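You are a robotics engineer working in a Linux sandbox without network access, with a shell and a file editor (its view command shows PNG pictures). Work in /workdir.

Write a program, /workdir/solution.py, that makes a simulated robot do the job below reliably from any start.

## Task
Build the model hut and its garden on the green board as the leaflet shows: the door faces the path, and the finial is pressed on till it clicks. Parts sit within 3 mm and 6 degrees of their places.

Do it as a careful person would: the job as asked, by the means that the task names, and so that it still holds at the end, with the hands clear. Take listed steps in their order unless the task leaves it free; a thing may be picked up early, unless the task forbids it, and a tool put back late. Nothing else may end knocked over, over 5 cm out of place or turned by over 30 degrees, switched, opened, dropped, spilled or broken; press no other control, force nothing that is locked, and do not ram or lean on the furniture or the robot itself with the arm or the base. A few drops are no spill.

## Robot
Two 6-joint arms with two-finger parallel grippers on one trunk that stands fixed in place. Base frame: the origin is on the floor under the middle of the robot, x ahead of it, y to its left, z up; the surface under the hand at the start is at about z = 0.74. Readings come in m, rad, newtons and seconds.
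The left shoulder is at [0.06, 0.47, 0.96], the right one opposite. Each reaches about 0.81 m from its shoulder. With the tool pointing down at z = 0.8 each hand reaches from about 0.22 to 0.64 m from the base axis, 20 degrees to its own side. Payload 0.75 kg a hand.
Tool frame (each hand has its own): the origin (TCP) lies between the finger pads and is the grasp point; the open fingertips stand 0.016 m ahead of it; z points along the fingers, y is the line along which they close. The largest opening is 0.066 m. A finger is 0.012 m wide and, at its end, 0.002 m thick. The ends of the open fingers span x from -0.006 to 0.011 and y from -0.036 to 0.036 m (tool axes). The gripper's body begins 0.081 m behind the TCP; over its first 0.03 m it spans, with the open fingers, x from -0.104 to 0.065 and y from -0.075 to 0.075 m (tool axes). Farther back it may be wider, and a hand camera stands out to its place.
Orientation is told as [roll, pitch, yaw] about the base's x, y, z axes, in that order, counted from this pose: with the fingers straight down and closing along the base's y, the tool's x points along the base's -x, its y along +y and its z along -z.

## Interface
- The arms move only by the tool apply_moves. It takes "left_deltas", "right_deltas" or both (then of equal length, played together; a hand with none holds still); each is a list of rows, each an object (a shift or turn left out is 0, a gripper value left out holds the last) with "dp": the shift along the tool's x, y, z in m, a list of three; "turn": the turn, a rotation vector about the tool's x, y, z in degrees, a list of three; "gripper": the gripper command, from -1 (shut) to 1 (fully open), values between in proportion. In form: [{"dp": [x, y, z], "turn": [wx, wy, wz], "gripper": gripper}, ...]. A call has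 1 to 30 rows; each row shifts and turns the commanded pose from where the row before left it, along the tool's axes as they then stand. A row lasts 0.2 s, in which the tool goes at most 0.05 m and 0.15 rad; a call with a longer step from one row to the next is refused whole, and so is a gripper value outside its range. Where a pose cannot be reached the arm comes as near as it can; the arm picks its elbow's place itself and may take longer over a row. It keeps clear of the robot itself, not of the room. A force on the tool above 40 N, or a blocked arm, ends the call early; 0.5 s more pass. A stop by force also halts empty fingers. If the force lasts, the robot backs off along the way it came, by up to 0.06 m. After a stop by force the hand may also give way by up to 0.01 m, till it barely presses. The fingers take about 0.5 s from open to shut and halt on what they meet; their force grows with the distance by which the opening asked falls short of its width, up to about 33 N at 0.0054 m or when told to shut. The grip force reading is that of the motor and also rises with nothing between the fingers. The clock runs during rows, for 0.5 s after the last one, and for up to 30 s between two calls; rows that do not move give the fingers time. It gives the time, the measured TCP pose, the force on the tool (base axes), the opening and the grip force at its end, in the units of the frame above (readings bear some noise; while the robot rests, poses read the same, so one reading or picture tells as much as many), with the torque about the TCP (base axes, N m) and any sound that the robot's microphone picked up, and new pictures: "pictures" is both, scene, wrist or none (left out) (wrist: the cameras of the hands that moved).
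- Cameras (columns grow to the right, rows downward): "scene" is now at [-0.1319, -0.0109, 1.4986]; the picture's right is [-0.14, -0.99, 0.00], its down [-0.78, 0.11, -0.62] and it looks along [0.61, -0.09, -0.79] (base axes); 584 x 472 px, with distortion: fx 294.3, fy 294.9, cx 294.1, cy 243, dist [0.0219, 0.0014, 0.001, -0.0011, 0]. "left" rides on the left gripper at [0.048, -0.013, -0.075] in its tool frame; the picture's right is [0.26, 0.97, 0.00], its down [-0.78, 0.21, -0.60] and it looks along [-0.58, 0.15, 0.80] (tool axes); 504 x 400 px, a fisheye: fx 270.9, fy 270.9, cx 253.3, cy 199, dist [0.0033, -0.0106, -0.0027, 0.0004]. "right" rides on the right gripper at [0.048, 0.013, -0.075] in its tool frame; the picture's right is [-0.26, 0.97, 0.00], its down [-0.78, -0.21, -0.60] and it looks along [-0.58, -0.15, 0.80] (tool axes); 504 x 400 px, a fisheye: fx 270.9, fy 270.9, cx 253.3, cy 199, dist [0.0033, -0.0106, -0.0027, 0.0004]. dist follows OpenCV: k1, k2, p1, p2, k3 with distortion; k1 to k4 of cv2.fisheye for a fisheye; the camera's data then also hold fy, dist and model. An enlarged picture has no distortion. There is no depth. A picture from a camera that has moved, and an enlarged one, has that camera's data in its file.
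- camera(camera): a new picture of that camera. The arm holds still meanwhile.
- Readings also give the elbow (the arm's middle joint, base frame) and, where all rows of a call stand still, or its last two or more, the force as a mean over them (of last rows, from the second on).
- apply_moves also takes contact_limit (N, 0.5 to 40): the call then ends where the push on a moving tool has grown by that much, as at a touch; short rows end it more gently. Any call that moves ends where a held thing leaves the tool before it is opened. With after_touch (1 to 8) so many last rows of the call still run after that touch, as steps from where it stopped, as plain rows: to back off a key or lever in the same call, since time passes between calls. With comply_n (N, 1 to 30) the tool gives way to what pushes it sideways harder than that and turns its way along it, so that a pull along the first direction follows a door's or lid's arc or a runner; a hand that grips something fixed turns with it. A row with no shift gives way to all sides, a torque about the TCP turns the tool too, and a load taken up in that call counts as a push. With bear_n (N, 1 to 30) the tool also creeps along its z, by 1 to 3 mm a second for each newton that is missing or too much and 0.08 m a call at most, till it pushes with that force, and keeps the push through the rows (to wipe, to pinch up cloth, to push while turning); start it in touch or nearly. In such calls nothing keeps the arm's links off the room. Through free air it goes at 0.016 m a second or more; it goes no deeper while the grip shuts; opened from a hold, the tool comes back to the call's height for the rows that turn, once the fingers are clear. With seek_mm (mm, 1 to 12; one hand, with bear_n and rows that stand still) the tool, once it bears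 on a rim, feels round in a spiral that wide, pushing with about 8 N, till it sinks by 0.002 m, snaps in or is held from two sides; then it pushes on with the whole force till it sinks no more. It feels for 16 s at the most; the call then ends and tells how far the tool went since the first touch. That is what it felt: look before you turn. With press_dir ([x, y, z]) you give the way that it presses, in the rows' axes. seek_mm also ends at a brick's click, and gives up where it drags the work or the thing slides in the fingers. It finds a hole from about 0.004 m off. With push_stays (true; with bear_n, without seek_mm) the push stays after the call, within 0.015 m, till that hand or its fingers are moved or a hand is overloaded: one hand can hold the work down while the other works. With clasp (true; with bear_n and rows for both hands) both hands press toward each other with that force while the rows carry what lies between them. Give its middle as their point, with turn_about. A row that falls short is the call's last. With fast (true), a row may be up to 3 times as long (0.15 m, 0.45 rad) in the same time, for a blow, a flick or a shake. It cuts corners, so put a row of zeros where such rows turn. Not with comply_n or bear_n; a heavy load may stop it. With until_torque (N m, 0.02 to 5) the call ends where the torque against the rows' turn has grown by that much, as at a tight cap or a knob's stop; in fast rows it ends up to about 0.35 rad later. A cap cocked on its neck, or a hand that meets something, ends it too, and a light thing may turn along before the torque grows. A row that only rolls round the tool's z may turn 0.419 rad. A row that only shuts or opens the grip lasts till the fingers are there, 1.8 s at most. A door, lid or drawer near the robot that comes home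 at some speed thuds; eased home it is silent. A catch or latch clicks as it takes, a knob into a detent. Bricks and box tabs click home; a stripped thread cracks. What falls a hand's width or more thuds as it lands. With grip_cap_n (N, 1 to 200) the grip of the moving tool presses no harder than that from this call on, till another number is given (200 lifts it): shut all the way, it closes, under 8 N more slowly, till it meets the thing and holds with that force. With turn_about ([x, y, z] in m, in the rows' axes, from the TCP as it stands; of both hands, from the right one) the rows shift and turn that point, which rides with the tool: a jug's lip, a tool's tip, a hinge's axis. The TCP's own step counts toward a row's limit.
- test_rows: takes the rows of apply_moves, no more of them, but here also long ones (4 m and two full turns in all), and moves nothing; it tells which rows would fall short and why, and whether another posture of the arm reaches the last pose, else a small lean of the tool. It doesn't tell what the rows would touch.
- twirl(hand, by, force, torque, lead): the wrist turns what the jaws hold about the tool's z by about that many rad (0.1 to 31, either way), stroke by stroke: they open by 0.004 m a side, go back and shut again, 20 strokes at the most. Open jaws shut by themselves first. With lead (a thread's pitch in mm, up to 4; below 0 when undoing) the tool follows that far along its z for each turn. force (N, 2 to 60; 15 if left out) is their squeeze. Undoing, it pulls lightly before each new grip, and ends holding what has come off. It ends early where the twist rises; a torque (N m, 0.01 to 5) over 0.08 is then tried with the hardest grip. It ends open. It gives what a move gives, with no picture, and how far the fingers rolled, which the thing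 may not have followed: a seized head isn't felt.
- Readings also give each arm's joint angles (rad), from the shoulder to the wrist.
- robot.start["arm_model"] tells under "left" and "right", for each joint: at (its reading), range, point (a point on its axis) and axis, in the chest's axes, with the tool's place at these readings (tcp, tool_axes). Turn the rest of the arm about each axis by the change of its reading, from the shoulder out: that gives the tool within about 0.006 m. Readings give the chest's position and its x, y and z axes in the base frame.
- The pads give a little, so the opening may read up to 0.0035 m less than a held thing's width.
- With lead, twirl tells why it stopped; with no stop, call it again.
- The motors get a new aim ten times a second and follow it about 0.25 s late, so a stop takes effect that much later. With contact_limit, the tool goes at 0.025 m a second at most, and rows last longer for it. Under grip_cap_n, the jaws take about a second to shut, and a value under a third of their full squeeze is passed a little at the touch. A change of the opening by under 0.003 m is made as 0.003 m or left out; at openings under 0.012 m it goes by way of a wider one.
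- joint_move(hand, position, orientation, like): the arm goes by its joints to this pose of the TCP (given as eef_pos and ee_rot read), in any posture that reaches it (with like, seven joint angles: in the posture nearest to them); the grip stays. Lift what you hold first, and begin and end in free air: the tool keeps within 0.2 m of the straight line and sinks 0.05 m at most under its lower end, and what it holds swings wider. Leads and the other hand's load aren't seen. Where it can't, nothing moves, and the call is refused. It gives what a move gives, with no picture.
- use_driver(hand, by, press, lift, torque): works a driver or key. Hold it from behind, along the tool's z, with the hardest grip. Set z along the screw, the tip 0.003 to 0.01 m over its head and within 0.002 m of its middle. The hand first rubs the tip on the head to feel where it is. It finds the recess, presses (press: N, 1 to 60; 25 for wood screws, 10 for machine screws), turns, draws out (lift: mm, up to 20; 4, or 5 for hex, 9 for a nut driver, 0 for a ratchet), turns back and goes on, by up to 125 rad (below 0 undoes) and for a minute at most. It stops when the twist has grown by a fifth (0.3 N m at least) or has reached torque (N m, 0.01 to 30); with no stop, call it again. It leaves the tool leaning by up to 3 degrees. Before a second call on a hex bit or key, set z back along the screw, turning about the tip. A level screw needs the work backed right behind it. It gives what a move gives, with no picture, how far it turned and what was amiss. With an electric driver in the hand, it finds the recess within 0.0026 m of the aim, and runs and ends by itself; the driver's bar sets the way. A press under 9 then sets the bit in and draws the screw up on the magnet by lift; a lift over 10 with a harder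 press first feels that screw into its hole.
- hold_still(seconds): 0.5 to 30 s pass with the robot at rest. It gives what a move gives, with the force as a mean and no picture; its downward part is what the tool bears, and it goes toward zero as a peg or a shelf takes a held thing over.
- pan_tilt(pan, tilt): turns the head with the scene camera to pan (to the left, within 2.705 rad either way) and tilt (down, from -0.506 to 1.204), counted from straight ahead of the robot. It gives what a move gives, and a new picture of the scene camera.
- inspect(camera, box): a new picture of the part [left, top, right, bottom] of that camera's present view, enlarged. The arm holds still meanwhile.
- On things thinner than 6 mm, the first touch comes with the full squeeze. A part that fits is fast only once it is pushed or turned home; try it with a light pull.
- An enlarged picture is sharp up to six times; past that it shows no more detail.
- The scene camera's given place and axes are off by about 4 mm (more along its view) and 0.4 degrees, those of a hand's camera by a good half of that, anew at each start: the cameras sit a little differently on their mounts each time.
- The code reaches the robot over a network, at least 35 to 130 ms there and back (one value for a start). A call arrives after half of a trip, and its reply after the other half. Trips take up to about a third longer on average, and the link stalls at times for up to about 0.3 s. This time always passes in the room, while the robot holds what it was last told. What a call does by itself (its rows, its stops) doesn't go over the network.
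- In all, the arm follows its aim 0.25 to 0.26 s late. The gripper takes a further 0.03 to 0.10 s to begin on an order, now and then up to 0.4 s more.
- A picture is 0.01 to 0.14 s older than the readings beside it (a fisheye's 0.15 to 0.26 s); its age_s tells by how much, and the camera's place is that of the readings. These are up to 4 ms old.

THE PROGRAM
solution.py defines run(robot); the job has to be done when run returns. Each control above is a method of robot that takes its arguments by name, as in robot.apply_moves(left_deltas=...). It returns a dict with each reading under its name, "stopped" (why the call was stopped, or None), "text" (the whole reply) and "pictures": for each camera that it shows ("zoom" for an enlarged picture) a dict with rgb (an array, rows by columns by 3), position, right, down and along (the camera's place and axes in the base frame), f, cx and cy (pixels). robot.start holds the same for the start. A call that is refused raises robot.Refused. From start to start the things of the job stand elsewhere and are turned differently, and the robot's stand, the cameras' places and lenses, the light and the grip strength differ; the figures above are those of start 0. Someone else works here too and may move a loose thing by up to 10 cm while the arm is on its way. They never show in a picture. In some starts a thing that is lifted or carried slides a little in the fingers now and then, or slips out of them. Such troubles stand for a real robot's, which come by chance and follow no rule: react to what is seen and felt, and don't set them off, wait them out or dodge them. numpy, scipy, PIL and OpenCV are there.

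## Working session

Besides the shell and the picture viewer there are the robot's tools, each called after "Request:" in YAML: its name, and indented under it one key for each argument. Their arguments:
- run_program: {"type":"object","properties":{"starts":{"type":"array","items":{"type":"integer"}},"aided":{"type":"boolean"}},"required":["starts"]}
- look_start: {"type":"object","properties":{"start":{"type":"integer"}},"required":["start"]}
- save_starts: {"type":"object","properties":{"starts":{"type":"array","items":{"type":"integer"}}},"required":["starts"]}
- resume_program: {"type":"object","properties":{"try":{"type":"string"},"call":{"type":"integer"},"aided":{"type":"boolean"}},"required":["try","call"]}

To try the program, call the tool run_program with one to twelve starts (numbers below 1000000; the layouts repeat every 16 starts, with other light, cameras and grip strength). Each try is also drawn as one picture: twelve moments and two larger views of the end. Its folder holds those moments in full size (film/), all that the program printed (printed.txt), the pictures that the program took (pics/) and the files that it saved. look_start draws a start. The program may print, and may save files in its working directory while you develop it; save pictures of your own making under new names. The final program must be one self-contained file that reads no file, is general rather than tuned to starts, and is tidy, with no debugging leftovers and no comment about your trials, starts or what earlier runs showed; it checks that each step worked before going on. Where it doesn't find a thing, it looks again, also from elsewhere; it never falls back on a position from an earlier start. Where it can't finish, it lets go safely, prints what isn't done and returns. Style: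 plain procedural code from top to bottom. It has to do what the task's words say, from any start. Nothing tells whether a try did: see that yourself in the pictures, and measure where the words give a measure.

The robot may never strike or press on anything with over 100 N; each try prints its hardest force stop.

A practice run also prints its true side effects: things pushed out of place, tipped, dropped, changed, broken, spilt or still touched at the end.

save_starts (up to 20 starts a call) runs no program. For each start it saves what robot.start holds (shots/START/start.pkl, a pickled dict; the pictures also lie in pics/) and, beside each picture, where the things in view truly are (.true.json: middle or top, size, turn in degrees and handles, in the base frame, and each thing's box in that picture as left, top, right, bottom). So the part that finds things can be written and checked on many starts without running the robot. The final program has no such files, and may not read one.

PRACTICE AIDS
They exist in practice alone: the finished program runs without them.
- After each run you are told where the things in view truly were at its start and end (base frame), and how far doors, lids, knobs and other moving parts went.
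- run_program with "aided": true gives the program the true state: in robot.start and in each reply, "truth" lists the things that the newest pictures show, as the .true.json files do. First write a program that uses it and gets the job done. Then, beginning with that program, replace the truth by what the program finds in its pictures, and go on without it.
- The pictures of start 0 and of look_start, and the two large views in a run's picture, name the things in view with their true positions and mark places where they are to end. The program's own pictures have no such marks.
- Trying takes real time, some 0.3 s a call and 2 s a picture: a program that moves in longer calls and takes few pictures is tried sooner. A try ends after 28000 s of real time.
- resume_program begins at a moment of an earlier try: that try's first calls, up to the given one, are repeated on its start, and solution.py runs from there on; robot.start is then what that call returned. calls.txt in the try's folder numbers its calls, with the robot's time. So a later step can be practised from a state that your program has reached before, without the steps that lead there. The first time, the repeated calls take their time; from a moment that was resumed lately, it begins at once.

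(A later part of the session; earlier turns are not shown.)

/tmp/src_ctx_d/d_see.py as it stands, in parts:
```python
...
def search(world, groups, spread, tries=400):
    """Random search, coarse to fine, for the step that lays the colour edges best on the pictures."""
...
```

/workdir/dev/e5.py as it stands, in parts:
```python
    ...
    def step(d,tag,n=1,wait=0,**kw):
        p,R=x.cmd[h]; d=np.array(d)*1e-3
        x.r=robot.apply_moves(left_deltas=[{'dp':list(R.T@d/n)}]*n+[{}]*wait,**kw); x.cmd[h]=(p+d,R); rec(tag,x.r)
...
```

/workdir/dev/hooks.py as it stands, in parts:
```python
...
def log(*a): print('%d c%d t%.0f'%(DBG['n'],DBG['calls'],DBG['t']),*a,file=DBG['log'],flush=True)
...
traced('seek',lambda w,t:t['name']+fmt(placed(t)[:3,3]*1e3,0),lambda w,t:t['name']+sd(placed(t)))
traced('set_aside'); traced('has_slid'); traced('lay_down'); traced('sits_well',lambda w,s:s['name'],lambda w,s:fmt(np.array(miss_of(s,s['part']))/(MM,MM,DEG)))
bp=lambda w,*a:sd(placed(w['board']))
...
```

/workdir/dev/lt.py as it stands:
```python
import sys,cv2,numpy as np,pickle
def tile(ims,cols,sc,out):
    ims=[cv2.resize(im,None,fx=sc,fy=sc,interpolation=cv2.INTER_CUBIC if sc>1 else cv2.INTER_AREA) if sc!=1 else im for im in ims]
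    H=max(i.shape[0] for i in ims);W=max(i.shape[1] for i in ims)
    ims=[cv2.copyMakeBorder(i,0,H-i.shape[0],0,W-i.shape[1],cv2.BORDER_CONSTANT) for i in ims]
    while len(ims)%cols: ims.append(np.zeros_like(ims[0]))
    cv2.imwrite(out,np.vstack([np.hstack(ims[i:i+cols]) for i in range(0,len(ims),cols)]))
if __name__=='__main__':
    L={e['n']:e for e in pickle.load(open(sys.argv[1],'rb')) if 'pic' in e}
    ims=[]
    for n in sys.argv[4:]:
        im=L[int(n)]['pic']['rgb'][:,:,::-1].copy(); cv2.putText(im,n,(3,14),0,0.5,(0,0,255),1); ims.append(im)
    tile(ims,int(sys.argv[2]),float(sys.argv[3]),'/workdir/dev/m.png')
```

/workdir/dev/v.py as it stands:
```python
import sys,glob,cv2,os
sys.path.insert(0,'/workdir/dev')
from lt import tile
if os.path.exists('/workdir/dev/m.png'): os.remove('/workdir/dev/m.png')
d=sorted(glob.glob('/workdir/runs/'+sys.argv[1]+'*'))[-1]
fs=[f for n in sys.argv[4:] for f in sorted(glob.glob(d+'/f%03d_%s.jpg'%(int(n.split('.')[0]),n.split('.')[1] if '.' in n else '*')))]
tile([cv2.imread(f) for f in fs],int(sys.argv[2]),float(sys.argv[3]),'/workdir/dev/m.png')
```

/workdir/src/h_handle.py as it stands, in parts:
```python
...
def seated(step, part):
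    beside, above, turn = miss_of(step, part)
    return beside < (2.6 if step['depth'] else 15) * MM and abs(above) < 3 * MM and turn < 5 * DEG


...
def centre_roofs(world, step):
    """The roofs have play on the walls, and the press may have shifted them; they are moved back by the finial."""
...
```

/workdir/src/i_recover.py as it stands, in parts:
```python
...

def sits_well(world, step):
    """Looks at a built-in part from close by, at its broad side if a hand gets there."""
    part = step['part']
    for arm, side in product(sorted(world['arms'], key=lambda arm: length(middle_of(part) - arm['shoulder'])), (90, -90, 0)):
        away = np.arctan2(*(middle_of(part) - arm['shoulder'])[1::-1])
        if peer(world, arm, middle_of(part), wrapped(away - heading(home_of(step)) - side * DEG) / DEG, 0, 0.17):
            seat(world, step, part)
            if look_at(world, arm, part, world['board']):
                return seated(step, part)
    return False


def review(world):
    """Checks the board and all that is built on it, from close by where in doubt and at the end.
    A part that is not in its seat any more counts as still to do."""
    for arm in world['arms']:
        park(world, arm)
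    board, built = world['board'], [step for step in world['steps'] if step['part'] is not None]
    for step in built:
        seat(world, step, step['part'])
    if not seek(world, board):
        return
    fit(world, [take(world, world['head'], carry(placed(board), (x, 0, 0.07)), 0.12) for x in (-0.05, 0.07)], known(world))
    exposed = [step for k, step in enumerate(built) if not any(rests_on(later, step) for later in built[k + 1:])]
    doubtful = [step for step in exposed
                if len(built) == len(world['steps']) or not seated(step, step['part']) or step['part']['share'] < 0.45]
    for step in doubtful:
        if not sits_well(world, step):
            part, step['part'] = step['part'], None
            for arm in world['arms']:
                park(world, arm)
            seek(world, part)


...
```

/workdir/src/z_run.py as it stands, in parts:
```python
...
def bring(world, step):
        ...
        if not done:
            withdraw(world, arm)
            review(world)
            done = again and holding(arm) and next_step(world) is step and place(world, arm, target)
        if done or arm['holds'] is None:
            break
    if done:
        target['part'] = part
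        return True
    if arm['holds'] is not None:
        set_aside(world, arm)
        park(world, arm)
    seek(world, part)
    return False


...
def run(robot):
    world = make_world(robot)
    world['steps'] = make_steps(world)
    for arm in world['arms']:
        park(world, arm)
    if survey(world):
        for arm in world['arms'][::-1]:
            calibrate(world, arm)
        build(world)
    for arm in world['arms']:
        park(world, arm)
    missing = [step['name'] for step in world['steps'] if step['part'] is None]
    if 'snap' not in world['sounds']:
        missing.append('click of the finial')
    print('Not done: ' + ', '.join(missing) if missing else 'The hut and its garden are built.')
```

```bash
cd /workdir; python3 - <<'E'
p='src/i_recover.py'; s=open(p).read()
s=s.replace('''def sits_well(world, step):
    """Looks at a built-in part from close by, at its broad side if a hand gets there."""''','''def look_over(world, step):
    """Looks at a built-in part from close by, at its broad side if a hand gets there; tells whether it is seen."""''')
s=s.replace('''                return seated(step, part)
    return False''','''                return True
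    return False''')
s=s.replace('''        if not sits_well(world, step):
''','''        seen = look_over(world, step)
        if seen and step['name'] == 'finial':
            centre_roofs(world, step)
        elif not (seen and seated(step, step['part'])):
''')
open(p,'w').write(s)
p='src/z_run.py'; s=open(p).read()
s=s.replace("if step['part'] is None]\n    if 'snap'","if step['part'] is None or not seated(step, step['part'])]\n    if 'snap'")
open(p,'w').write(s)
E
sed -i "s/traced('sits_well'/traced('look_over'/" dev/hooks.py; dev/mk.sh; tail -15 src/z_run.py
```

```text
def run(robot):
    world = make_world(robot)
    world['steps'] = make_steps(world)
    for arm in world['arms']:
        park(world, arm)
    if survey(world):
        for arm in world['arms'][::-1]:
            calibrate(world, arm)
        build(world)
    for arm in world['arms']:
        park(world, arm)
    missing = [step['name'] for step in world['steps'] if step['part'] is None or not seated(step, step['part'])]
    if 'snap' not in world['sounds']:
        missing.append('click of the finial')
    print('Not done: ' + ', '.join(missing) if missing else 'The hut and its garden are built.')
```

Request:
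run_program:
  starts: [78,80,81,82,83,84,85,86,87,88,89,90]

```text
start 78: the program ran to its end; ended at 1519 s after 1100 calls; force stops 0; side effects: none; picture: runs/029_start78/film.png
truly, at the start (base frame, m): green garden board middle [0.377, 0.062, 0.75], turned -84.0 degrees; grooved corner post middle [0.52, 0.445, 0.784], turned -90.0 degrees; grooved corner post middle [0.52, 0.385, 0.784], turned -90.0 degrees; grooved corner post middle [0.52, 0.325, 0.784], turned -90.0 degrees; grooved corner post middle [0.52, 0.265, 0.784], turned -90.0 degrees; plain wall panel middle [0.455, 0.3, 0.779], turned -90.0 degrees; window wall panel middle [0.39, 0.41, 0.779], turned -90.0 degrees; window wall panel middle [0.455, 0.41, 0.779], turned -90.0 degrees; door wall panel middle [0.39, 0.3, 0.779], turned -90.0 degrees; large roof tier middle [0.479, -0.206, 0.765], turned -79.0 degrees; medium roof tier middle [0.316, -0.233, 0.761], turned -79.0 degrees; small roof tier middle [0.31, -0.373, 0.763], turned -79.0 degrees; tree trunk middle [0.55, -0.335, 0.791], turned -79.0 degrees; wide tree crown middle [0.42, -0.362, 0.756], turned -79.0 degrees; small tree crown middle [0.494, -0.346, 0.758], turned -79.0 degrees; rain barrel middle [0.27, 0.41, 0.765], turned -90.0 degrees
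truly, at the end (base frame, m): green garden board middle [0.377, 0.062, 0.75], turned -84.0 degrees; grooved corner post middle [0.361, 0.133, 0.79], turned -173.0 degrees; grooved corner post middle [0.37, 0.057, 0.79], turned -84.0 degrees; grooved corner post middle [0.445, 0.066, 0.79], turned 96.0 degrees; window wall panel middle [0.407, 0.062, 0.795], turned 6.0 degrees; door wall panel middle [0.366, 0.094, 0.795], turned -84.0 degrees; large roof tier middle [0.404, 0.1, 0.843], turned -159.0 degrees; medium roof tier middle [0.404, 0.1, 0.867], turned 171.0 degrees; small roof tier middle [0.404, 0.099, 0.889], turned -129.0 degrees; tree trunk middle [0.439, -0.022, 0.797], turned -69.0 degrees; wide tree crown middle [0.439, -0.022, 0.817], turned -175.0 degrees; small tree crown middle [0.439, -0.022, 0.843], turned 96.0 degrees; rain barrel middle [0.363, -0.006, 0.771], turned 66.0 degrees; picket fence middle [0.287, 0.145, 0.771], turned 97.0 degrees; picket fence middle [0.3, 0.027, 0.771], turned 97.0 degrees; picket fence middle [0.308, -0.039, 0.771], turned 97.0 degrees
The hut and its garden are built.

start 80: the program ran to its end; ended at 1883 s after 1327 calls; force stops 0; side effects: none; picture: runs/029_start80/film.png
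truly, at the start (base frame, m): green garden board middle [0.44, -0.047, 0.75], turned -86.0 degrees; grooved corner post middle [0.52, 0.345, 0.784], turned -90.0 degrees; grooved corner post middle [0.52, 0.285, 0.784], turned -90.0 degrees; grooved corner post middle [0.52, 0.225, 0.784], turned -90.0 degrees; grooved corner post middle [0.52, 0.165, 0.784], turned -90.0 degrees; plain wall panel middle [0.455, 0.2, 0.779], turned -90.0 degrees; window wall panel middle [0.39, 0.31, 0.779], turned -90.0 degrees; window wall panel middle [0.455, 0.31, 0.779], turned -90.0 degrees; door wall panel middle [0.39, 0.2, 0.779], turned -90.0 degrees; large roof tier middle [0.476, -0.301, 0.765], turned -83.0 degrees; medium roof tier middle [0.312, -0.317, 0.761], turned -83.0 degrees; small roof tier middle [0.296, -0.456, 0.763], turned -83.0 degrees; tree trunk middle [0.538, -0.434, 0.791], turned -83.0 degrees; wide tree crown middle [0.406, -0.452, 0.756], turned -83.0 degrees; small tree crown middle [0.482, -0.441, 0.758], turned -83.0 degrees; rain barrel middle [0.27, 0.31, 0.765], turned -90.0 degrees
truly, at the end (base frame, m): green garden board middle [0.44, -0.047, 0.75], turned -86.0 degrees; grooved corner post middle [0.427, 0.025, 0.79], turned -86.0 degrees; grooved corner post middle [0.503, 0.03, 0.79], turned 4.0 degrees; grooved corner post middle [0.432, -0.051, 0.79], turned -86.0 degrees; grooved corner post middle [0.508, -0.046, 0.79], turned -176.0 degrees; window wall panel middle [0.469, -0.049, 0.795], turned 3.0 degrees; door wall panel middle [0.43, -0.014, 0.795], turned -87.0 degrees; large roof tier middle [0.467, -0.01, 0.843], turned -161.0 degrees; medium roof tier middle [0.467, -0.01, 0.867], turned 169.0 degrees; small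 roof tier middle [0.467, -0.011, 0.889], turned -146.0 degrees; tree trunk middle [0.497, -0.134, 0.797], turned -87.0 degrees; wide tree crown middle [0.497, -0.134, 0.817], turned -71.0 degrees; small tree crown middle [0.497, -0.134, 0.843], turned 109.0 degrees; rain barrel middle [0.422, -0.115, 0.771], turned 92.0 degrees; picket fence middle [0.355, 0.039, 0.771], turned 93.0 degrees; picket fence middle [0.362, -0.077, 0.771], turned 94.0 degrees
The hut and its garden are built.

start 81: the program ran to its end; ended at 2215 s after 1409 calls; force stops 0; side effects: none; picture: runs/029_start81/film.png
truly, at the start (base frame, m): green garden board middle [0.452, 0.008, 0.75], turned -8.0 degrees; grooved corner post middle [0.52, 0.395, 0.784], turned -90.0 degrees; grooved corner post middle [0.52, 0.335, 0.784], turned -90.0 degrees; grooved corner post middle [0.52, 0.275, 0.784], turned -90.0 degrees; grooved corner post middle [0.52, 0.215, 0.784], turned -90.0 degrees; plain wall panel middle [0.455, 0.25, 0.779], turned -90.0 degrees; window wall panel middle [0.39, 0.36, 0.779], turned -90.0 degrees; window wall panel middle [0.455, 0.36, 0.779], turned -90.0 degrees; door wall panel middle [0.39, 0.25, 0.779], turned -90.0 degrees; large roof tier middle [0.485, -0.23, 0.765], turned -93.0 degrees; medium roof tier middle [0.32, -0.217, 0.761], turned -93.0 degrees; small roof tier middle [0.28, -0.351, 0.763], turned -93.0 degrees; tree trunk middle [0.523, -0.373, 0.791], turned -93.0 degrees; wide tree crown middle [0.39, -0.367, 0.756], turned -93.0 degrees; small tree crown middle [0.466, -0.37, 0.758], turned -93.0 degrees; rain barrel middle [0.27, 0.36, 0.765], turned -90.0 degrees
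truly, at the end (base frame, m): green garden board middle [0.452, 0.008, 0.75], turned -8.0 degrees; grooved corner post middle [0.378, 0.01, 0.79], turned -98.0 degrees; grooved corner post middle [0.389, 0.086, 0.79], turned -98.0 degrees; grooved corner post middle [0.454, 0.0, 0.79], turned -8.0 degrees; window wall panel middle [0.384, 0.047, 0.795], turned -98.0 degrees; door wall panel middle [0.417, 0.004, 0.795], turned -8.0 degrees; large roof tier middle [0.422, 0.044, 0.843], turned 172.0 degrees; medium roof tier middle [0.422, 0.043, 0.867], turned 142.0 degrees; small roof tier middle [0.422, 0.043, 0.889], turned 158.0 degrees; tree trunk middle [0.548, 0.047, 0.797], turned -7.0 degrees; wide tree crown middle [0.548, 0.047, 0.817], turned -53.0 degrees; small tree crown middle [0.548, 0.048, 0.843], turned 22.0 degrees; rain barrel middle [0.514, -0.023, 0.771], turned -142.0 degrees; picket fence middle [0.35, -0.058, 0.771], turned -8.0 degrees; picket fence middle [0.466, -0.075, 0.771], turned 173.0 degrees; picket fence middle [0.532, -0.084, 0.771], turned -8.0 degrees
The hut and its garden are built.

start 82: the program ran to its end; ended at 1735 s after 1157 calls; force stops 0; side effects: none; picture: runs/029_start82/film.png
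truly, at the start (base frame, m): green garden board middle [0.43, 0.054, 0.75], turned -85.0 degrees; grooved corner post middle [0.52, 0.445, 0.784], turned -90.0 degrees; grooved corner post middle [0.52, 0.385, 0.784], turned -90.0 degrees; grooved corner post middle [0.52, 0.325, 0.784], turned -90.0 degrees; grooved corner post middle [0.52, 0.265, 0.784], turned -90.0 degrees; plain wall panel middle [0.455, 0.3, 0.779], turned -90.0 degrees; window wall panel middle [0.39, 0.41, 0.779], turned -90.0 degrees; window wall panel middle [0.455, 0.41, 0.779], turned -90.0 degrees; door wall panel middle [0.39, 0.3, 0.779], turned -90.0 degrees; large roof tier middle [0.508, -0.203, 0.765], turned -94.0 degrees; medium roof tier middle [0.343, -0.188, 0.761], turned -94.0 degrees; small roof tier middle [0.302, -0.322, 0.763], turned -94.0 degrees; tree trunk middle [0.544, -0.346, 0.791], turned -94.0 degrees; wide tree crown middle [0.411, -0.339, 0.756], turned -94.0 degrees; small tree crown middle [0.487, -0.342, 0.758], turned -94.0 degrees; rain barrel middle [0.27, 0.41, 0.765], turned -90.0 degrees
truly, at the end (base frame, m): green garden board middle [0.43, 0.054, 0.75], turned -85.0 degrees; grooved corner post middle [0.416, 0.126, 0.79], turned -176.0 degrees; grooved corner post middle [0.422, 0.051, 0.79], turned -85.0 degrees; grooved corner post middle [0.498, 0.056, 0.79], turned 95.0 degrees; window wall panel middle [0.461, 0.054, 0.795], turned 4.0 degrees; door wall panel middle [0.418, 0.089, 0.795], turned -85.0 degrees; large roof tier middle [0.458, 0.092, 0.843], turned -131.0 degrees; medium roof tier middle [0.457, 0.092, 0.867], turned 165.0 degrees; small roof tier middle [0.457, 0.092, 0.889], turned -175.0 degrees; tree trunk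 middle [0.489, -0.031, 0.797], turned -117.0 degrees; wide tree crown middle [0.489, -0.031, 0.817], turned -176.0 degrees; small tree crown middle [0.489, -0.032, 0.843], turned 124.0 degrees; rain barrel middle [0.413, -0.013, 0.771], turned 76.0 degrees; picket fence middle [0.343, 0.139, 0.771], turned 94.0 degrees; picket fence middle [0.352, 0.023, 0.771], turned 94.0 degrees; picket fence middle [0.357, -0.044, 0.771], turned -86.0 degrees
The hut and its garden are built.

start 83: the program ran to its end; ended at 1723 s after 1169 calls; force stops 0; side effects: none; picture: runs/029_start83/film.png
truly, at the start (base frame, m): green garden board middle [0.376, -0.059, 0.75], turned -87.0 degrees; grooved corner post middle [0.52, 0.345, 0.784], turned -90.0 degrees; grooved corner post middle [0.52, 0.285, 0.784], turned -90.0 degrees; grooved corner post middle [0.52, 0.225, 0.784], turned -90.0 degrees; grooved corner post middle [0.52, 0.165, 0.784], turned -90.0 degrees; plain wall panel middle [0.455, 0.2, 0.779], turned -90.0 degrees; window wall panel middle [0.39, 0.31, 0.779], turned -90.0 degrees; window wall panel middle [0.455, 0.31, 0.779], turned -90.0 degrees; door wall panel middle [0.39, 0.2, 0.779], turned -90.0 degrees; large roof tier middle [0.485, -0.3, 0.765], turned -90.0 degrees; medium roof tier middle [0.32, -0.295, 0.761], turned -90.0 degrees; small roof tier middle [0.287, -0.431, 0.763], turned -90.0 degrees; tree trunk middle [0.53, -0.44, 0.791], turned -90.0 degrees; wide tree crown middle [0.397, -0.441, 0.756], turned -90.0 degrees; small tree crown middle [0.473, -0.44, 0.758], turned -90.0 degrees; rain barrel middle [0.27, 0.31, 0.765], turned -90.0 degrees
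truly, at the end (base frame, m): green garden board middle [0.376, -0.059, 0.75], turned -87.0 degrees; grooved corner post middle [0.365, 0.014, 0.79], turned -87.0 degrees; grooved corner post middle [0.44, 0.018, 0.79], turned 93.0 degrees; grooved corner post middle [0.368, -0.062, 0.79], turned 3.0 degrees; grooved corner post middle [0.445, -0.059, 0.79], turned -87.0 degrees; window wall panel middle [0.407, -0.06, 0.795], turned 2.0 degrees; door wall panel middle [0.367, -0.024, 0.795], turned -87.0 degrees; large roof tier middle [0.404, -0.022, 0.843], turned -133.0 degrees; medium roof tier middle [0.404, -0.022, 0.867], turned -148.0 degrees; small roof tier middle [0.403, -0.022, 0.889], turned 137.0 degrees; tree trunk middle [0.432, -0.146, 0.797], turned -102.0 degrees; wide tree crown middle [0.432, -0.146, 0.817], turned -88.0 degrees; small tree crown middle [0.432, -0.147, 0.843], turned -57.0 degrees; rain barrel middle [0.358, -0.126, 0.771], turned -73.0 degrees; picket fence middle [0.292, 0.03, 0.771], turned 93.0 degrees; picket fence middle [0.297, -0.087, 0.771], turned 93.0 degrees
The hut and its garden are built.

start 84: the program ran to its end; ended at 1526 s after 1110 calls; force stops 0; side effects: none; picture: runs/029_start84/film.png
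truly, at the start (base frame, m): green garden board middle [0.426, 0.034, 0.75], turned -85.0 degrees; grooved corner post middle [0.52, 0.445, 0.784], turned -90.0 degrees; grooved corner post middle [0.52, 0.385, 0.784], turned -90.0 degrees; grooved corner post middle [0.52, 0.325, 0.784], turned -90.0 degrees; grooved corner post middle [0.52, 0.265, 0.784], turned -90.0 degrees; plain wall panel middle [0.455, 0.3, 0.779], turned -90.0 degrees; window wall panel middle [0.39, 0.41, 0.779], turned -90.0 degrees; window wall panel middle [0.455, 0.41, 0.779], turned -90.0 degrees; door wall panel middle [0.39, 0.3, 0.779], turned -90.0 degrees; large roof tier middle [0.498, -0.203, 0.765], turned -91.0 degrees; medium roof tier middle [0.333, -0.196, 0.761], turned -91.0 degrees; small roof tier middle [0.299, -0.332, 0.763], turned -91.0 degrees; tree trunk middle [0.542, -0.343, 0.791], turned -91.0 degrees; wide tree crown middle [0.409, -0.343, 0.756], turned -91.0 degrees; small tree crown middle [0.485, -0.343, 0.758], turned -91.0 degrees; rain barrel middle [0.27, 0.41, 0.765], turned -90.0 degrees
truly, at the end (base frame, m): green garden board middle [0.426, 0.034, 0.75], turned -85.0 degrees; grooved corner post middle [0.412, 0.106, 0.79], turned -175.0 degrees; grooved corner post middle [0.418, 0.03, 0.79], turned -85.0 degrees; grooved corner post middle [0.493, 0.037, 0.79], turned 94.0 degrees; window wall panel middle [0.456, 0.034, 0.795], turned 5.0 degrees; door wall panel middle [0.414, 0.067, 0.795], turned -86.0 degrees; large roof tier middle [0.453, 0.072, 0.843], turned -176.0 degrees; medium roof tier middle [0.453, 0.072, 0.867], turned 154.0 degrees; small roof tier middle [0.452, 0.072, 0.889], turned -161.0 degrees; tree trunk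 middle [0.485, -0.051, 0.797], turned -100.0 degrees; wide tree crown middle [0.485, -0.052, 0.817], turned -161.0 degrees; small tree crown middle [0.484, -0.051, 0.843], turned 154.0 degrees; rain barrel middle [0.409, -0.033, 0.771], turned 34.0 degrees; picket fence middle [0.339, 0.119, 0.771], turned -85.0 degrees; picket fence middle [0.348, 0.003, 0.771], turned 95.0 degrees; picket fence middle [0.354, -0.064, 0.771], turned -85.0 degrees
The hut and its garden are built.

start 85: the program ran to its end; ended at 1552 s after 1128 calls; force stops 0; side effects: none; picture: runs/029_start85/film.png
truly, at the start (base frame, m): green garden board middle [0.44, 0.065, 0.75], turned -180.0 degrees; grooved corner post middle [0.52, 0.445, 0.784], turned -90.0 degrees; grooved corner post middle [0.52, 0.385, 0.784], turned -90.0 degrees; grooved corner post middle [0.52, 0.325, 0.784], turned -90.0 degrees; grooved corner post middle [0.52, 0.265, 0.784], turned -90.0 degrees; plain wall panel middle [0.455, 0.3, 0.779], turned -90.0 degrees; window wall panel middle [0.39, 0.41, 0.779], turned -90.0 degrees; window wall panel middle [0.455, 0.41, 0.779], turned -90.0 degrees; door wall panel middle [0.39, 0.3, 0.779], turned -90.0 degrees; large roof tier middle [0.51, -0.216, 0.765], turned -98.0 degrees; medium roof tier middle [0.347, -0.188, 0.761], turned -98.0 degrees; small roof tier middle [0.295, -0.317, 0.763], turned -98.0 degrees; tree trunk middle [0.534, -0.361, 0.791], turned -98.0 degrees; wide tree crown middle [0.402, -0.343, 0.756], turned -98.0 degrees; small tree crown middle [0.478, -0.353, 0.758], turned -98.0 degrees; rain barrel middle [0.27, 0.41, 0.765], turned -90.0 degrees
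truly, at the end (base frame, m): green garden board middle [0.44, 0.065, 0.75], turned -180.0 degrees; grooved corner post middle [0.514, -0.003, 0.79], turned 0.0 degrees; grooved corner post middle [0.437, 0.073, 0.79], turned -90.0 degrees; grooved corner post middle [0.438, -0.004, 0.79], turned 0.0 degrees; plain wall panel middle [0.476, -0.003, 0.795], turned 1.0 degrees; window wall panel middle [0.437, 0.034, 0.795], turned -90.0 degrees; door wall panel middle [0.475, 0.073, 0.795], turned -180.0 degrees; large roof tier middle [0.475, 0.035, 0.843], turned 165.0 degrees; medium roof tier middle [0.475, 0.036, 0.867], turned 165.0 degrees; small roof tier middle [0.475, 0.036, 0.889], turned -165.0 degrees; tree trunk middle [0.35, 0.013, 0.797], turned -89.0 degrees; wide tree crown middle [0.35, 0.013, 0.817], turned -51.0 degrees; small tree crown middle [0.35, 0.013, 0.843], turned -61.0 degrees; rain barrel middle [0.374, 0.087, 0.771], turned 15.0 degrees; picket fence middle [0.532, 0.145, 0.771], turned 0.0 degrees; picket fence middle [0.416, 0.145, 0.771], turned 0.0 degrees
The hut and its garden are built.

start 86: the program ran to its end; ended at 1603 s after 1171 calls; force stops 0; side effects: none; picture: runs/029_start86/film.png
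truly, at the start (base frame, m): green garden board middle [0.447, 0.038, 0.75], turned -175.0 degrees; grooved corner post middle [0.62, 0.395, 0.784], turned -90.0 degrees; grooved corner post middle [0.62, 0.335, 0.784], turned -90.0 degrees; grooved corner post middle [0.62, 0.275, 0.784], turned -90.0 degrees; grooved corner post middle [0.62, 0.215, 0.784], turned -90.0 degrees; plain wall panel middle [0.555, 0.25, 0.779], turned -90.0 degrees; window wall panel middle [0.49, 0.36, 0.779], turned -90.0 degrees; window wall panel middle [0.555, 0.36, 0.779], turned -90.0 degrees; door wall panel middle [0.49, 0.25, 0.779], turned -90.0 degrees; large roof tier middle [0.597, -0.267, 0.765], turned -96.0 degrees; medium roof tier middle [0.433, -0.246, 0.761], turned -96.0 degrees; small roof tier middle [0.387, -0.378, 0.763], turned -96.0 degrees; tree trunk middle [0.628, -0.411, 0.791], turned -96.0 degrees; wide tree crown middle [0.495, -0.399, 0.756], turned -96.0 degrees; small tree crown middle [0.571, -0.406, 0.758], turned -96.0 degrees; rain barrel middle [0.37, 0.36, 0.765], turned -90.0 degrees
truly, at the end (base frame, m): green garden board middle [0.447, 0.038, 0.75], turned -176.0 degrees; grooved corner post middle [0.443, 0.045, 0.79], turned -86.0 degrees; grooved corner post middle [0.449, -0.031, 0.79], turned -176.0 degrees; plain wall panel middle [0.487, -0.027, 0.795], turned -175.0 degrees; window wall panel middle [0.446, 0.008, 0.795], turned -86.0 degrees; large roof tier middle [0.483, 0.012, 0.843], turned -116.0 degrees; medium roof tier middle [0.483, 0.012, 0.867], turned -175.0 degrees; small roof tier middle [0.483, 0.012, 0.889], turned -175.0 degrees; tree trunk middle [0.361, -0.021, 0.797], turned -85.0 degrees; wide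 tree crown middle [0.361, -0.021, 0.817], turned -40.0 degrees; small tree crown middle [0.362, -0.021, 0.843], turned -71.0 degrees; rain barrel middle [0.379, 0.055, 0.771], turned 34.0 degrees; picket fence middle [0.533, 0.124, 0.771], turned 4.0 degrees; picket fence middle [0.416, 0.115, 0.771], turned 4.0 degrees; picket fence middle [0.348, 0.11, 0.771], turned -175.0 degrees; roof finial middle [0.483, 0.012, 0.909], turned -115.0 degrees
The hut and its garden are built.

start 87: the program ran to its end; ended at 1746 s after 1209 calls; force stops 0; side effects: none; picture: runs/029_start87/film.png
truly, at the start (base frame, m): green garden board middle [0.507, 0.002, 0.75], turned -89.0 degrees; grooved corner post middle [0.62, 0.395, 0.784], turned -90.0 degrees; grooved corner post middle [0.62, 0.335, 0.784], turned -90.0 degrees; grooved corner post middle [0.62, 0.275, 0.784], turned -90.0 degrees; grooved corner post middle [0.62, 0.215, 0.784], turned -90.0 degrees; plain wall panel middle [0.555, 0.25, 0.779], turned -90.0 degrees; window wall panel middle [0.49, 0.36, 0.779], turned -90.0 degrees; window wall panel middle [0.555, 0.36, 0.779], turned -90.0 degrees; door wall panel middle [0.49, 0.25, 0.779], turned -90.0 degrees; large roof tier middle [0.596, -0.268, 0.765], turned -97.0 degrees; medium roof tier middle [0.433, -0.244, 0.761], turned -97.0 degrees; small roof tier middle [0.385, -0.375, 0.763], turned -97.0 degrees; tree trunk middle [0.625, -0.412, 0.791], turned -97.0 degrees; wide tree crown middle [0.493, -0.398, 0.756], turned -97.0 degrees; small tree crown middle [0.569, -0.405, 0.758], turned -97.0 degrees; rain barrel middle [0.37, 0.36, 0.765], turned -90.0 degrees
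truly, at the end (base frame, m): green garden board middle [0.483, 0.011, 0.75], turned -85.0 degrees; grooved corner post middle [0.469, 0.083, 0.79], turned -86.0 degrees; grooved corner post middle [0.545, 0.09, 0.79], turned -86.0 degrees; grooved corner post middle [0.475, 0.008, 0.79], turned -175.0 degrees; grooved corner post middle [0.551, 0.014, 0.79], turned -86.0 degrees; window wall panel middle [0.513, 0.011, 0.795], turned 4.0 degrees; door wall panel middle [0.473, 0.045, 0.795], turned -86.0 degrees; large roof tier middle [0.51, 0.049, 0.843], turned -116.0 degrees; medium roof tier middle [0.509, 0.049, 0.867], turned -176.0 degrees; small roof tier middle [0.509, 0.05, 0.889], turned 170.0 degrees; tree trunk middle [0.542, -0.074, 0.797], turned -86.0 degrees; wide tree crown middle [0.543, -0.074, 0.817], turned -176.0 degrees; small tree crown middle [0.542, -0.075, 0.843], turned 154.0 degrees; rain barrel middle [0.466, -0.056, 0.771], turned 110.0 degrees; picket fence middle [0.396, 0.097, 0.771], turned -85.0 degrees; picket fence middle [0.406, -0.02, 0.771], turned 94.0 degrees
The hut and its garden are built.

start 88: the program ran to its end; ended at 2128 s after 1417 calls; force stops 0; side effects: none; picture: runs/029_start88/film.png
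truly, at the start (base frame, m): green garden board middle [0.446, 0.058, 0.75], turned -2.0 degrees; grooved corner post middle [0.573, 0.445, 0.784], turned -91.0 degrees; grooved corner post middle [0.573, 0.385, 0.784], turned -91.0 degrees; grooved corner post middle [0.572, 0.325, 0.784], turned -91.0 degrees; grooved corner post middle [0.571, 0.265, 0.784], turned -91.0 degrees; plain wall panel middle [0.506, 0.301, 0.779], turned -91.0 degrees; window wall panel middle [0.443, 0.412, 0.779], turned -91.0 degrees; window wall panel middle [0.508, 0.411, 0.779], turned -91.0 degrees; door wall panel middle [0.441, 0.302, 0.779], turned -91.0 degrees; large roof tier middle [0.555, -0.201, 0.765], turned -101.0 degrees; medium roof tier middle [0.394, -0.163, 0.761], turned -101.0 degrees; small roof tier middle [0.335, -0.29, 0.763], turned -101.0 degrees; tree trunk middle [0.571, -0.347, 0.791], turned -101.0 degrees; wide tree crown middle [0.441, -0.321, 0.756], turned -101.0 degrees; small tree crown middle [0.516, -0.336, 0.758], turned -101.0 degrees; rain barrel middle [0.323, 0.414, 0.765], turned -91.0 degrees
truly, at the end (base frame, m): green garden board middle [0.416, 0.062, 0.75], turned 1.0 degrees; grooved corner post middle [0.343, 0.053, 0.79], turned -179.0 degrees; grooved corner post middle [0.342, 0.129, 0.79], turned -180.0 degrees; grooved corner post middle [0.419, 0.053, 0.79], turned -89.0 degrees; window wall panel middle [0.343, 0.09, 0.795], turned -89.0 degrees; door wall panel middle [0.382, 0.053, 0.795], turned 1.0 degrees; large roof tier middle [0.38, 0.092, 0.843], turned -135.0 degrees; medium roof tier middle [0.38, 0.092, 0.867], turned 165.0 degrees; small roof tier middle [0.381, 0.091, 0.889], turned -135.0 degrees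; tree trunk middle [0.505, 0.115, 0.797], turned -156.0 degrees; wide tree crown middle [0.505, 0.115, 0.817], turned 44.0 degrees; small tree crown middle [0.506, 0.115, 0.843], turned 83.0 degrees; rain barrel middle [0.482, 0.041, 0.771], turned -44.0 degrees; picket fence middle [0.325, -0.02, 0.771], turned 1.0 degrees; picket fence middle [0.442, -0.018, 0.771], turned 1.0 degrees; picket fence middle [0.51, -0.017, 0.771], turned -179.0 degrees
The hut and its garden are built.

start 89: the program ran to its end; ended at 1965 s after 1362 calls; force stops 0; side effects: none; picture: runs/029_start89/film.png
truly, at the start (base frame, m): green garden board middle [0.423, -0.109, 0.75], turned -15.0 degrees; grooved corner post middle [0.52, 0.295, 0.784], turned -90.0 degrees; grooved corner post middle [0.52, 0.235, 0.784], turned -90.0 degrees; grooved corner post middle [0.52, 0.175, 0.784], turned -90.0 degrees; grooved corner post middle [0.52, 0.115, 0.784], turned -90.0 degrees; plain wall panel middle [0.455, 0.15, 0.779], turned -90.0 degrees; window wall panel middle [0.39, 0.26, 0.779], turned -90.0 degrees; window wall panel middle [0.455, 0.26, 0.779], turned -90.0 degrees; door wall panel middle [0.39, 0.15, 0.779], turned -90.0 degrees; large roof tier middle [0.479, -0.352, 0.765], turned -80.0 degrees; medium roof tier middle [0.316, -0.377, 0.761], turned -80.0 degrees; small roof tier middle [0.308, -0.516, 0.763], turned -80.0 degrees; tree trunk middle [0.548, -0.482, 0.791], turned -80.0 degrees; wide tree crown middle [0.418, -0.507, 0.756], turned -80.0 degrees; small tree crown middle [0.492, -0.492, 0.758], turned -80.0 degrees; rain barrel middle [0.27, 0.26, 0.765], turned -90.0 degrees
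truly, at the end (base frame, m): green garden board middle [0.423, -0.109, 0.75], turned -15.0 degrees; grooved corner post middle [0.35, -0.098, 0.79], turned -15.0 degrees; grooved corner post middle [0.371, -0.024, 0.79], turned -15.0 degrees; grooved corner post middle [0.424, -0.118, 0.79], turned -105.0 degrees; window wall panel middle [0.36, -0.062, 0.795], turned -106.0 degrees; door wall panel middle [0.387, -0.108, 0.795], turned -15.0 degrees; large roof tier middle [0.396, -0.071, 0.843], turned -90.0 degrees; medium roof tier middle [0.397, -0.071, 0.867], turned -74.0 degrees; small roof tier middle [0.397, -0.07, 0.889], turned 136.0 degrees; tree trunk middle [0.523, -0.082, 0.797], turned -92.0 degrees; wide tree crown middle [0.523, -0.081, 0.817], turned -90.0 degrees; small tree crown middle [0.524, -0.082, 0.843], turned 0.0 degrees; rain barrel middle [0.482, -0.147, 0.771], turned -164.0 degrees; picket fence middle [0.314, -0.163, 0.771], turned -15.0 degrees; picket fence middle [0.427, -0.193, 0.771], turned 165.0 degrees; picket fence middle [0.491, -0.21, 0.771], turned -15.0 degrees
The hut and its garden are built.

start 90: the program ran to its end; ended at 2193 s after 1479 calls; force stops 0; side effects: none; picture: runs/029_start90/film.png
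truly, at the start (base frame, m): green garden board middle [0.484, 0.0, 0.75], turned 26.0 degrees; grooved corner post middle [0.57, 0.395, 0.784], turned -90.0 degrees; grooved corner post middle [0.57, 0.335, 0.784], turned -90.0 degrees; grooved corner post middle [0.57, 0.275, 0.784], turned -90.0 degrees; grooved corner post middle [0.57, 0.215, 0.784], turned -90.0 degrees; plain wall panel middle [0.505, 0.25, 0.779], turned -90.0 degrees; window wall panel middle [0.44, 0.36, 0.779], turned -90.0 degrees; window wall panel middle [0.505, 0.36, 0.779], turned -90.0 degrees; door wall panel middle [0.44, 0.25, 0.779], turned -90.0 degrees; large roof tier middle [0.533, -0.247, 0.765], turned -87.0 degrees; medium roof tier middle [0.368, -0.25, 0.761], turned -87.0 degrees; small roof tier middle [0.341, -0.387, 0.763], turned -87.0 degrees; tree trunk middle [0.585, -0.385, 0.791], turned -87.0 degrees; wide tree crown middle [0.452, -0.392, 0.756], turned -87.0 degrees; small tree crown middle [0.528, -0.387, 0.758], turned -87.0 degrees; rain barrel middle [0.32, 0.36, 0.765], turned -90.0 degrees
truly, at the end (base frame, m): green garden board middle [0.452, 0.006, 0.75], turned 4.0 degrees; grooved corner post middle [0.38, -0.007, 0.79], turned -86.0 degrees; grooved corner post middle [0.375, 0.07, 0.79], turned -86.0 degrees; grooved corner post middle [0.456, -0.002, 0.79], turned -86.0 degrees; window wall panel middle [0.377, 0.03, 0.795], turned -86.0 degrees; door wall panel middle [0.419, -0.004, 0.795], turned 4.0 degrees; large roof tier middle [0.416, 0.034, 0.843], turned -132.0 degrees; medium roof tier middle [0.416, 0.033, 0.867], turned 169.0 degrees; small roof tier middle [0.417, 0.033, 0.889], turned -147.0 degrees; tree trunk middle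 [0.539, 0.064, 0.797], turned -27.0 degrees; wide tree crown middle [0.538, 0.064, 0.817], turned 153.0 degrees; small tree crown middle [0.539, 0.064, 0.843], turned -11.0 degrees; rain barrel middle [0.519, -0.011, 0.771], turned -101.0 degrees; picket fence middle [0.365, -0.079, 0.771], turned -176.0 degrees; picket fence middle [0.483, -0.072, 0.771], turned -176.0 degrees; picket fence middle [0.549, -0.068, 0.771], turned 4.0 degrees
The hut and its garden are built.
```

```bash
cd /workdir; cp solution.py /tmp/sol_029.py; python3 dev/s.py 029 | cut -c1-330; python3 dev/a11.py 029 | cut -c1-250; python3 dev/v.py 2>/dev/null; ls runs/029_start88/ | grep -v "^f[0-9]\|^w[0-9]"
```

```text
78 po po po po do wi wi pl la me sm fiP tr wi sm fe fe fe ba | t1519  OK
80 po po po pov po do wiv wi wi pl la me sm fiP tr wi sm fe fev fe fe2 bav ba | t1883  OK
81 po po po po do wi wi pl la me sm fiP trv tr wiv wi smv sm fe fev fe fev fe bav ba | t2215  OK
82 po po po po do wi wi pl la me0 me sm fiP tr wi sm fe fe fe ba | t1735  OK
    100 c568 R medium roof/-36: {stopped in row 6 (right hand): the held thing left the tool; the comma} LIFTFAIL <105 seek True medium roof[343.3 -189.1 744.0][-0.0 -0.0 -92.8]> {!FAIL}
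83 po po po po do wi wi pl la me sm fiP tr wi sm fe fe fe bav ba | t1723  OK
84 po po po po do wi wi pl la me sm fiP tr wi sm fe fe fe ba | t1526  OK
85 po po po po do wi wi pl la me sm fiP tr wi0 wi sm fe fe fe ba | t1552  OK
    142 c787 R wide crown/-6: F145 GRASPFAIL w65.6 <150 seek True wide crown[338.0 -311.3 744.0][0.0 -0.0 -0.3]> {!FAIL}
86 po pov po po po do wi wi plv pl la me sm fiP tr wi sm fe fe fe ba | t1603  OK
    goal left[470.8 -0.0 739.8][-0.0 0.0 -89.2]
    slide  [483.1 10.8 740.0][0.0 0.0 -87.0][6.0 0.4 1.4]
87 bo0 po po po po do wi wi pl la me sm fiP tr2 wi sm fe fe fe bav ba | t1746  OK
    goal left[408.9 58.7 739.7][0.0 -0.0 -1.8]
    slide  [412.7 63.6 740.0][0.0 0.0 -0.0][0.2 3.6 0.0]
88 bo0 po po po po do wi wi pl la me sm fiP trv tr wiv wi smv sm fe fev fe fev fe bav ba | t2128  OK
89 po po pov po po do wiv wi wi pl la me sm fiP fi0 tr wi sm fev fe fev fe fe bav ba | t1965  OK
    goal left[451.1 -2.6 739.8][0.0 -0.1 1.7]
    slide  [452.9 1.0 740.0][0.0 0.0 0.7][-3.7 6.8 0.1]
90 bo0 po po po2 po do wi wi pl la me sm fiP trv tr wiv wi smv sm fev fe fev fe fev fe bav ba | t2193 sm[1.7 0.9 0.3] fi[1.7 -0.0 0.5] OK
029_start78 
029_start80 wiS:6mm,4° fiS:1mm,3°
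029_start81 smS:1mm,5°
029_start82 poT:4mm,1° poL:4mm,4° OUT(medium roof,L,c584) LIFTFAIL(medium roof)
029_start83 wiS:4mm,2° fiT:1mm,3° fiS:2mm,7°
029_start84 
029_start85 fiS:1mm,3° smS:1mm,3°
029_start86 plS:4mm,0°
029_start87 
029_start88 doT:8mm,3° doS:7mm,5° wiT:7mm,1° wiT:2mm,4° wiT:1mm,3° wiS:1mm,4° wiS:1mm,4° wiS:1mm,4° wiS:1mm,5° smT:1mm,3°
029_start89 fiL:1mm,3° wiS:1mm,3°
029_start90 smS:3mm,5° feS:3mm,0°
calls.txt
film
film.png
k005.pkl
k006.pkl
k007.pkl
k074.pkl
k197.pkl
log.txt
pics
printed.txt
solution.py
steps.pkl
texts.txt
```

View /workdir/runs/029_start90/film.png

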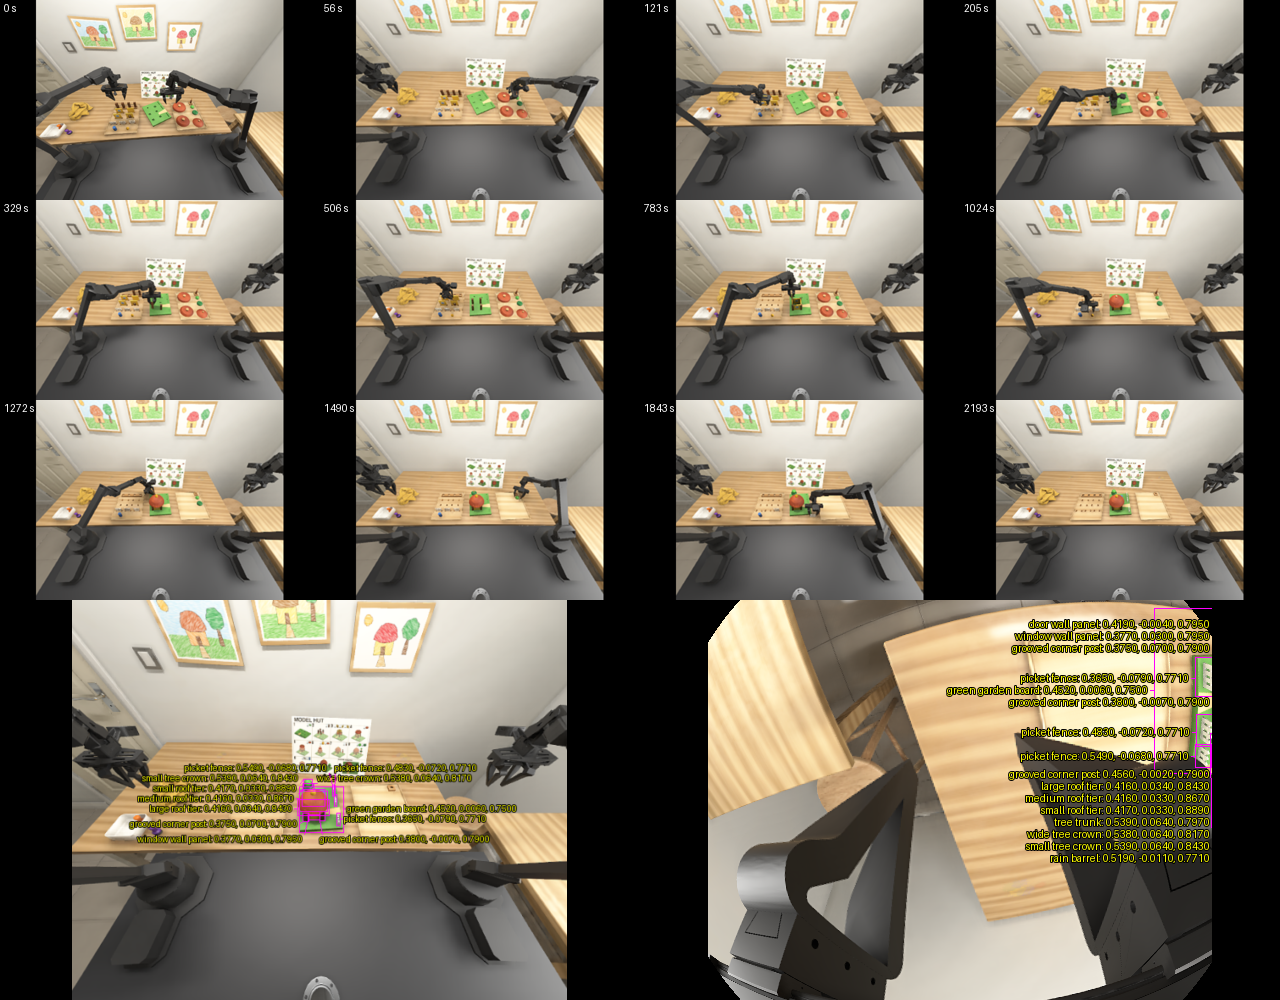

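```bash
cd /workdir; python3 - <<'E'
import glob,re
for d in sorted(glob.glob('runs/0[12]*_*')):
    try: L=open(d+'/log.txt').read().split('\n'); T=open(d+'/texts.txt').read()
    except: continue
    name=None;g=None
    for l in L:
        m=re.search(r'> grasp (\w+) (.*) tilt',l)
        if m: side,name=m.group(1),m.group(2)
        if '> press' in l: name=None
        m=re.search(r' c(\d+) t(\d+) < grasp True',l)
        if m: g=int(m.group(1)); tg=int(m.group(2))
        m=re.search(r' c(\d+) t(\d+) REPLY .*left the tool',l)
        if m and name and g:
            P=lambda c:(re.search(r'\n%d \w+ t:.*?%s_eef_pos: (\[.*?\])'%(c,side),T,re.S) or [0,0])[1]
            print(d,name,'dt',int(m.group(2))-tg,P(g),P(int(m.group(1))),re.search('row \d+',l)[0])
E
```

```text
runs/022_start61 large roof dt 7 [0.4642, -0.3632, 0.7934] [0.465, -0.3572, 0.9108] row 5
runs/024_start79 wide crown dt 9 [0.4989, -0.2927, 0.7666] [0.4995, -0.2955, 0.8896] row 4
runs/026_start77 small roof dt 8 [0.2845, -0.4679, 0.7903] [0.2841, -0.4659, 0.9323] row 4
runs/029_start82 medium roof dt 6 [0.3485, -0.1943, 0.7828] [0.3476, -0.1955, 0.8062] row 6<stdin>:15: SyntaxWarning: invalid escape sequence '\d'
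```

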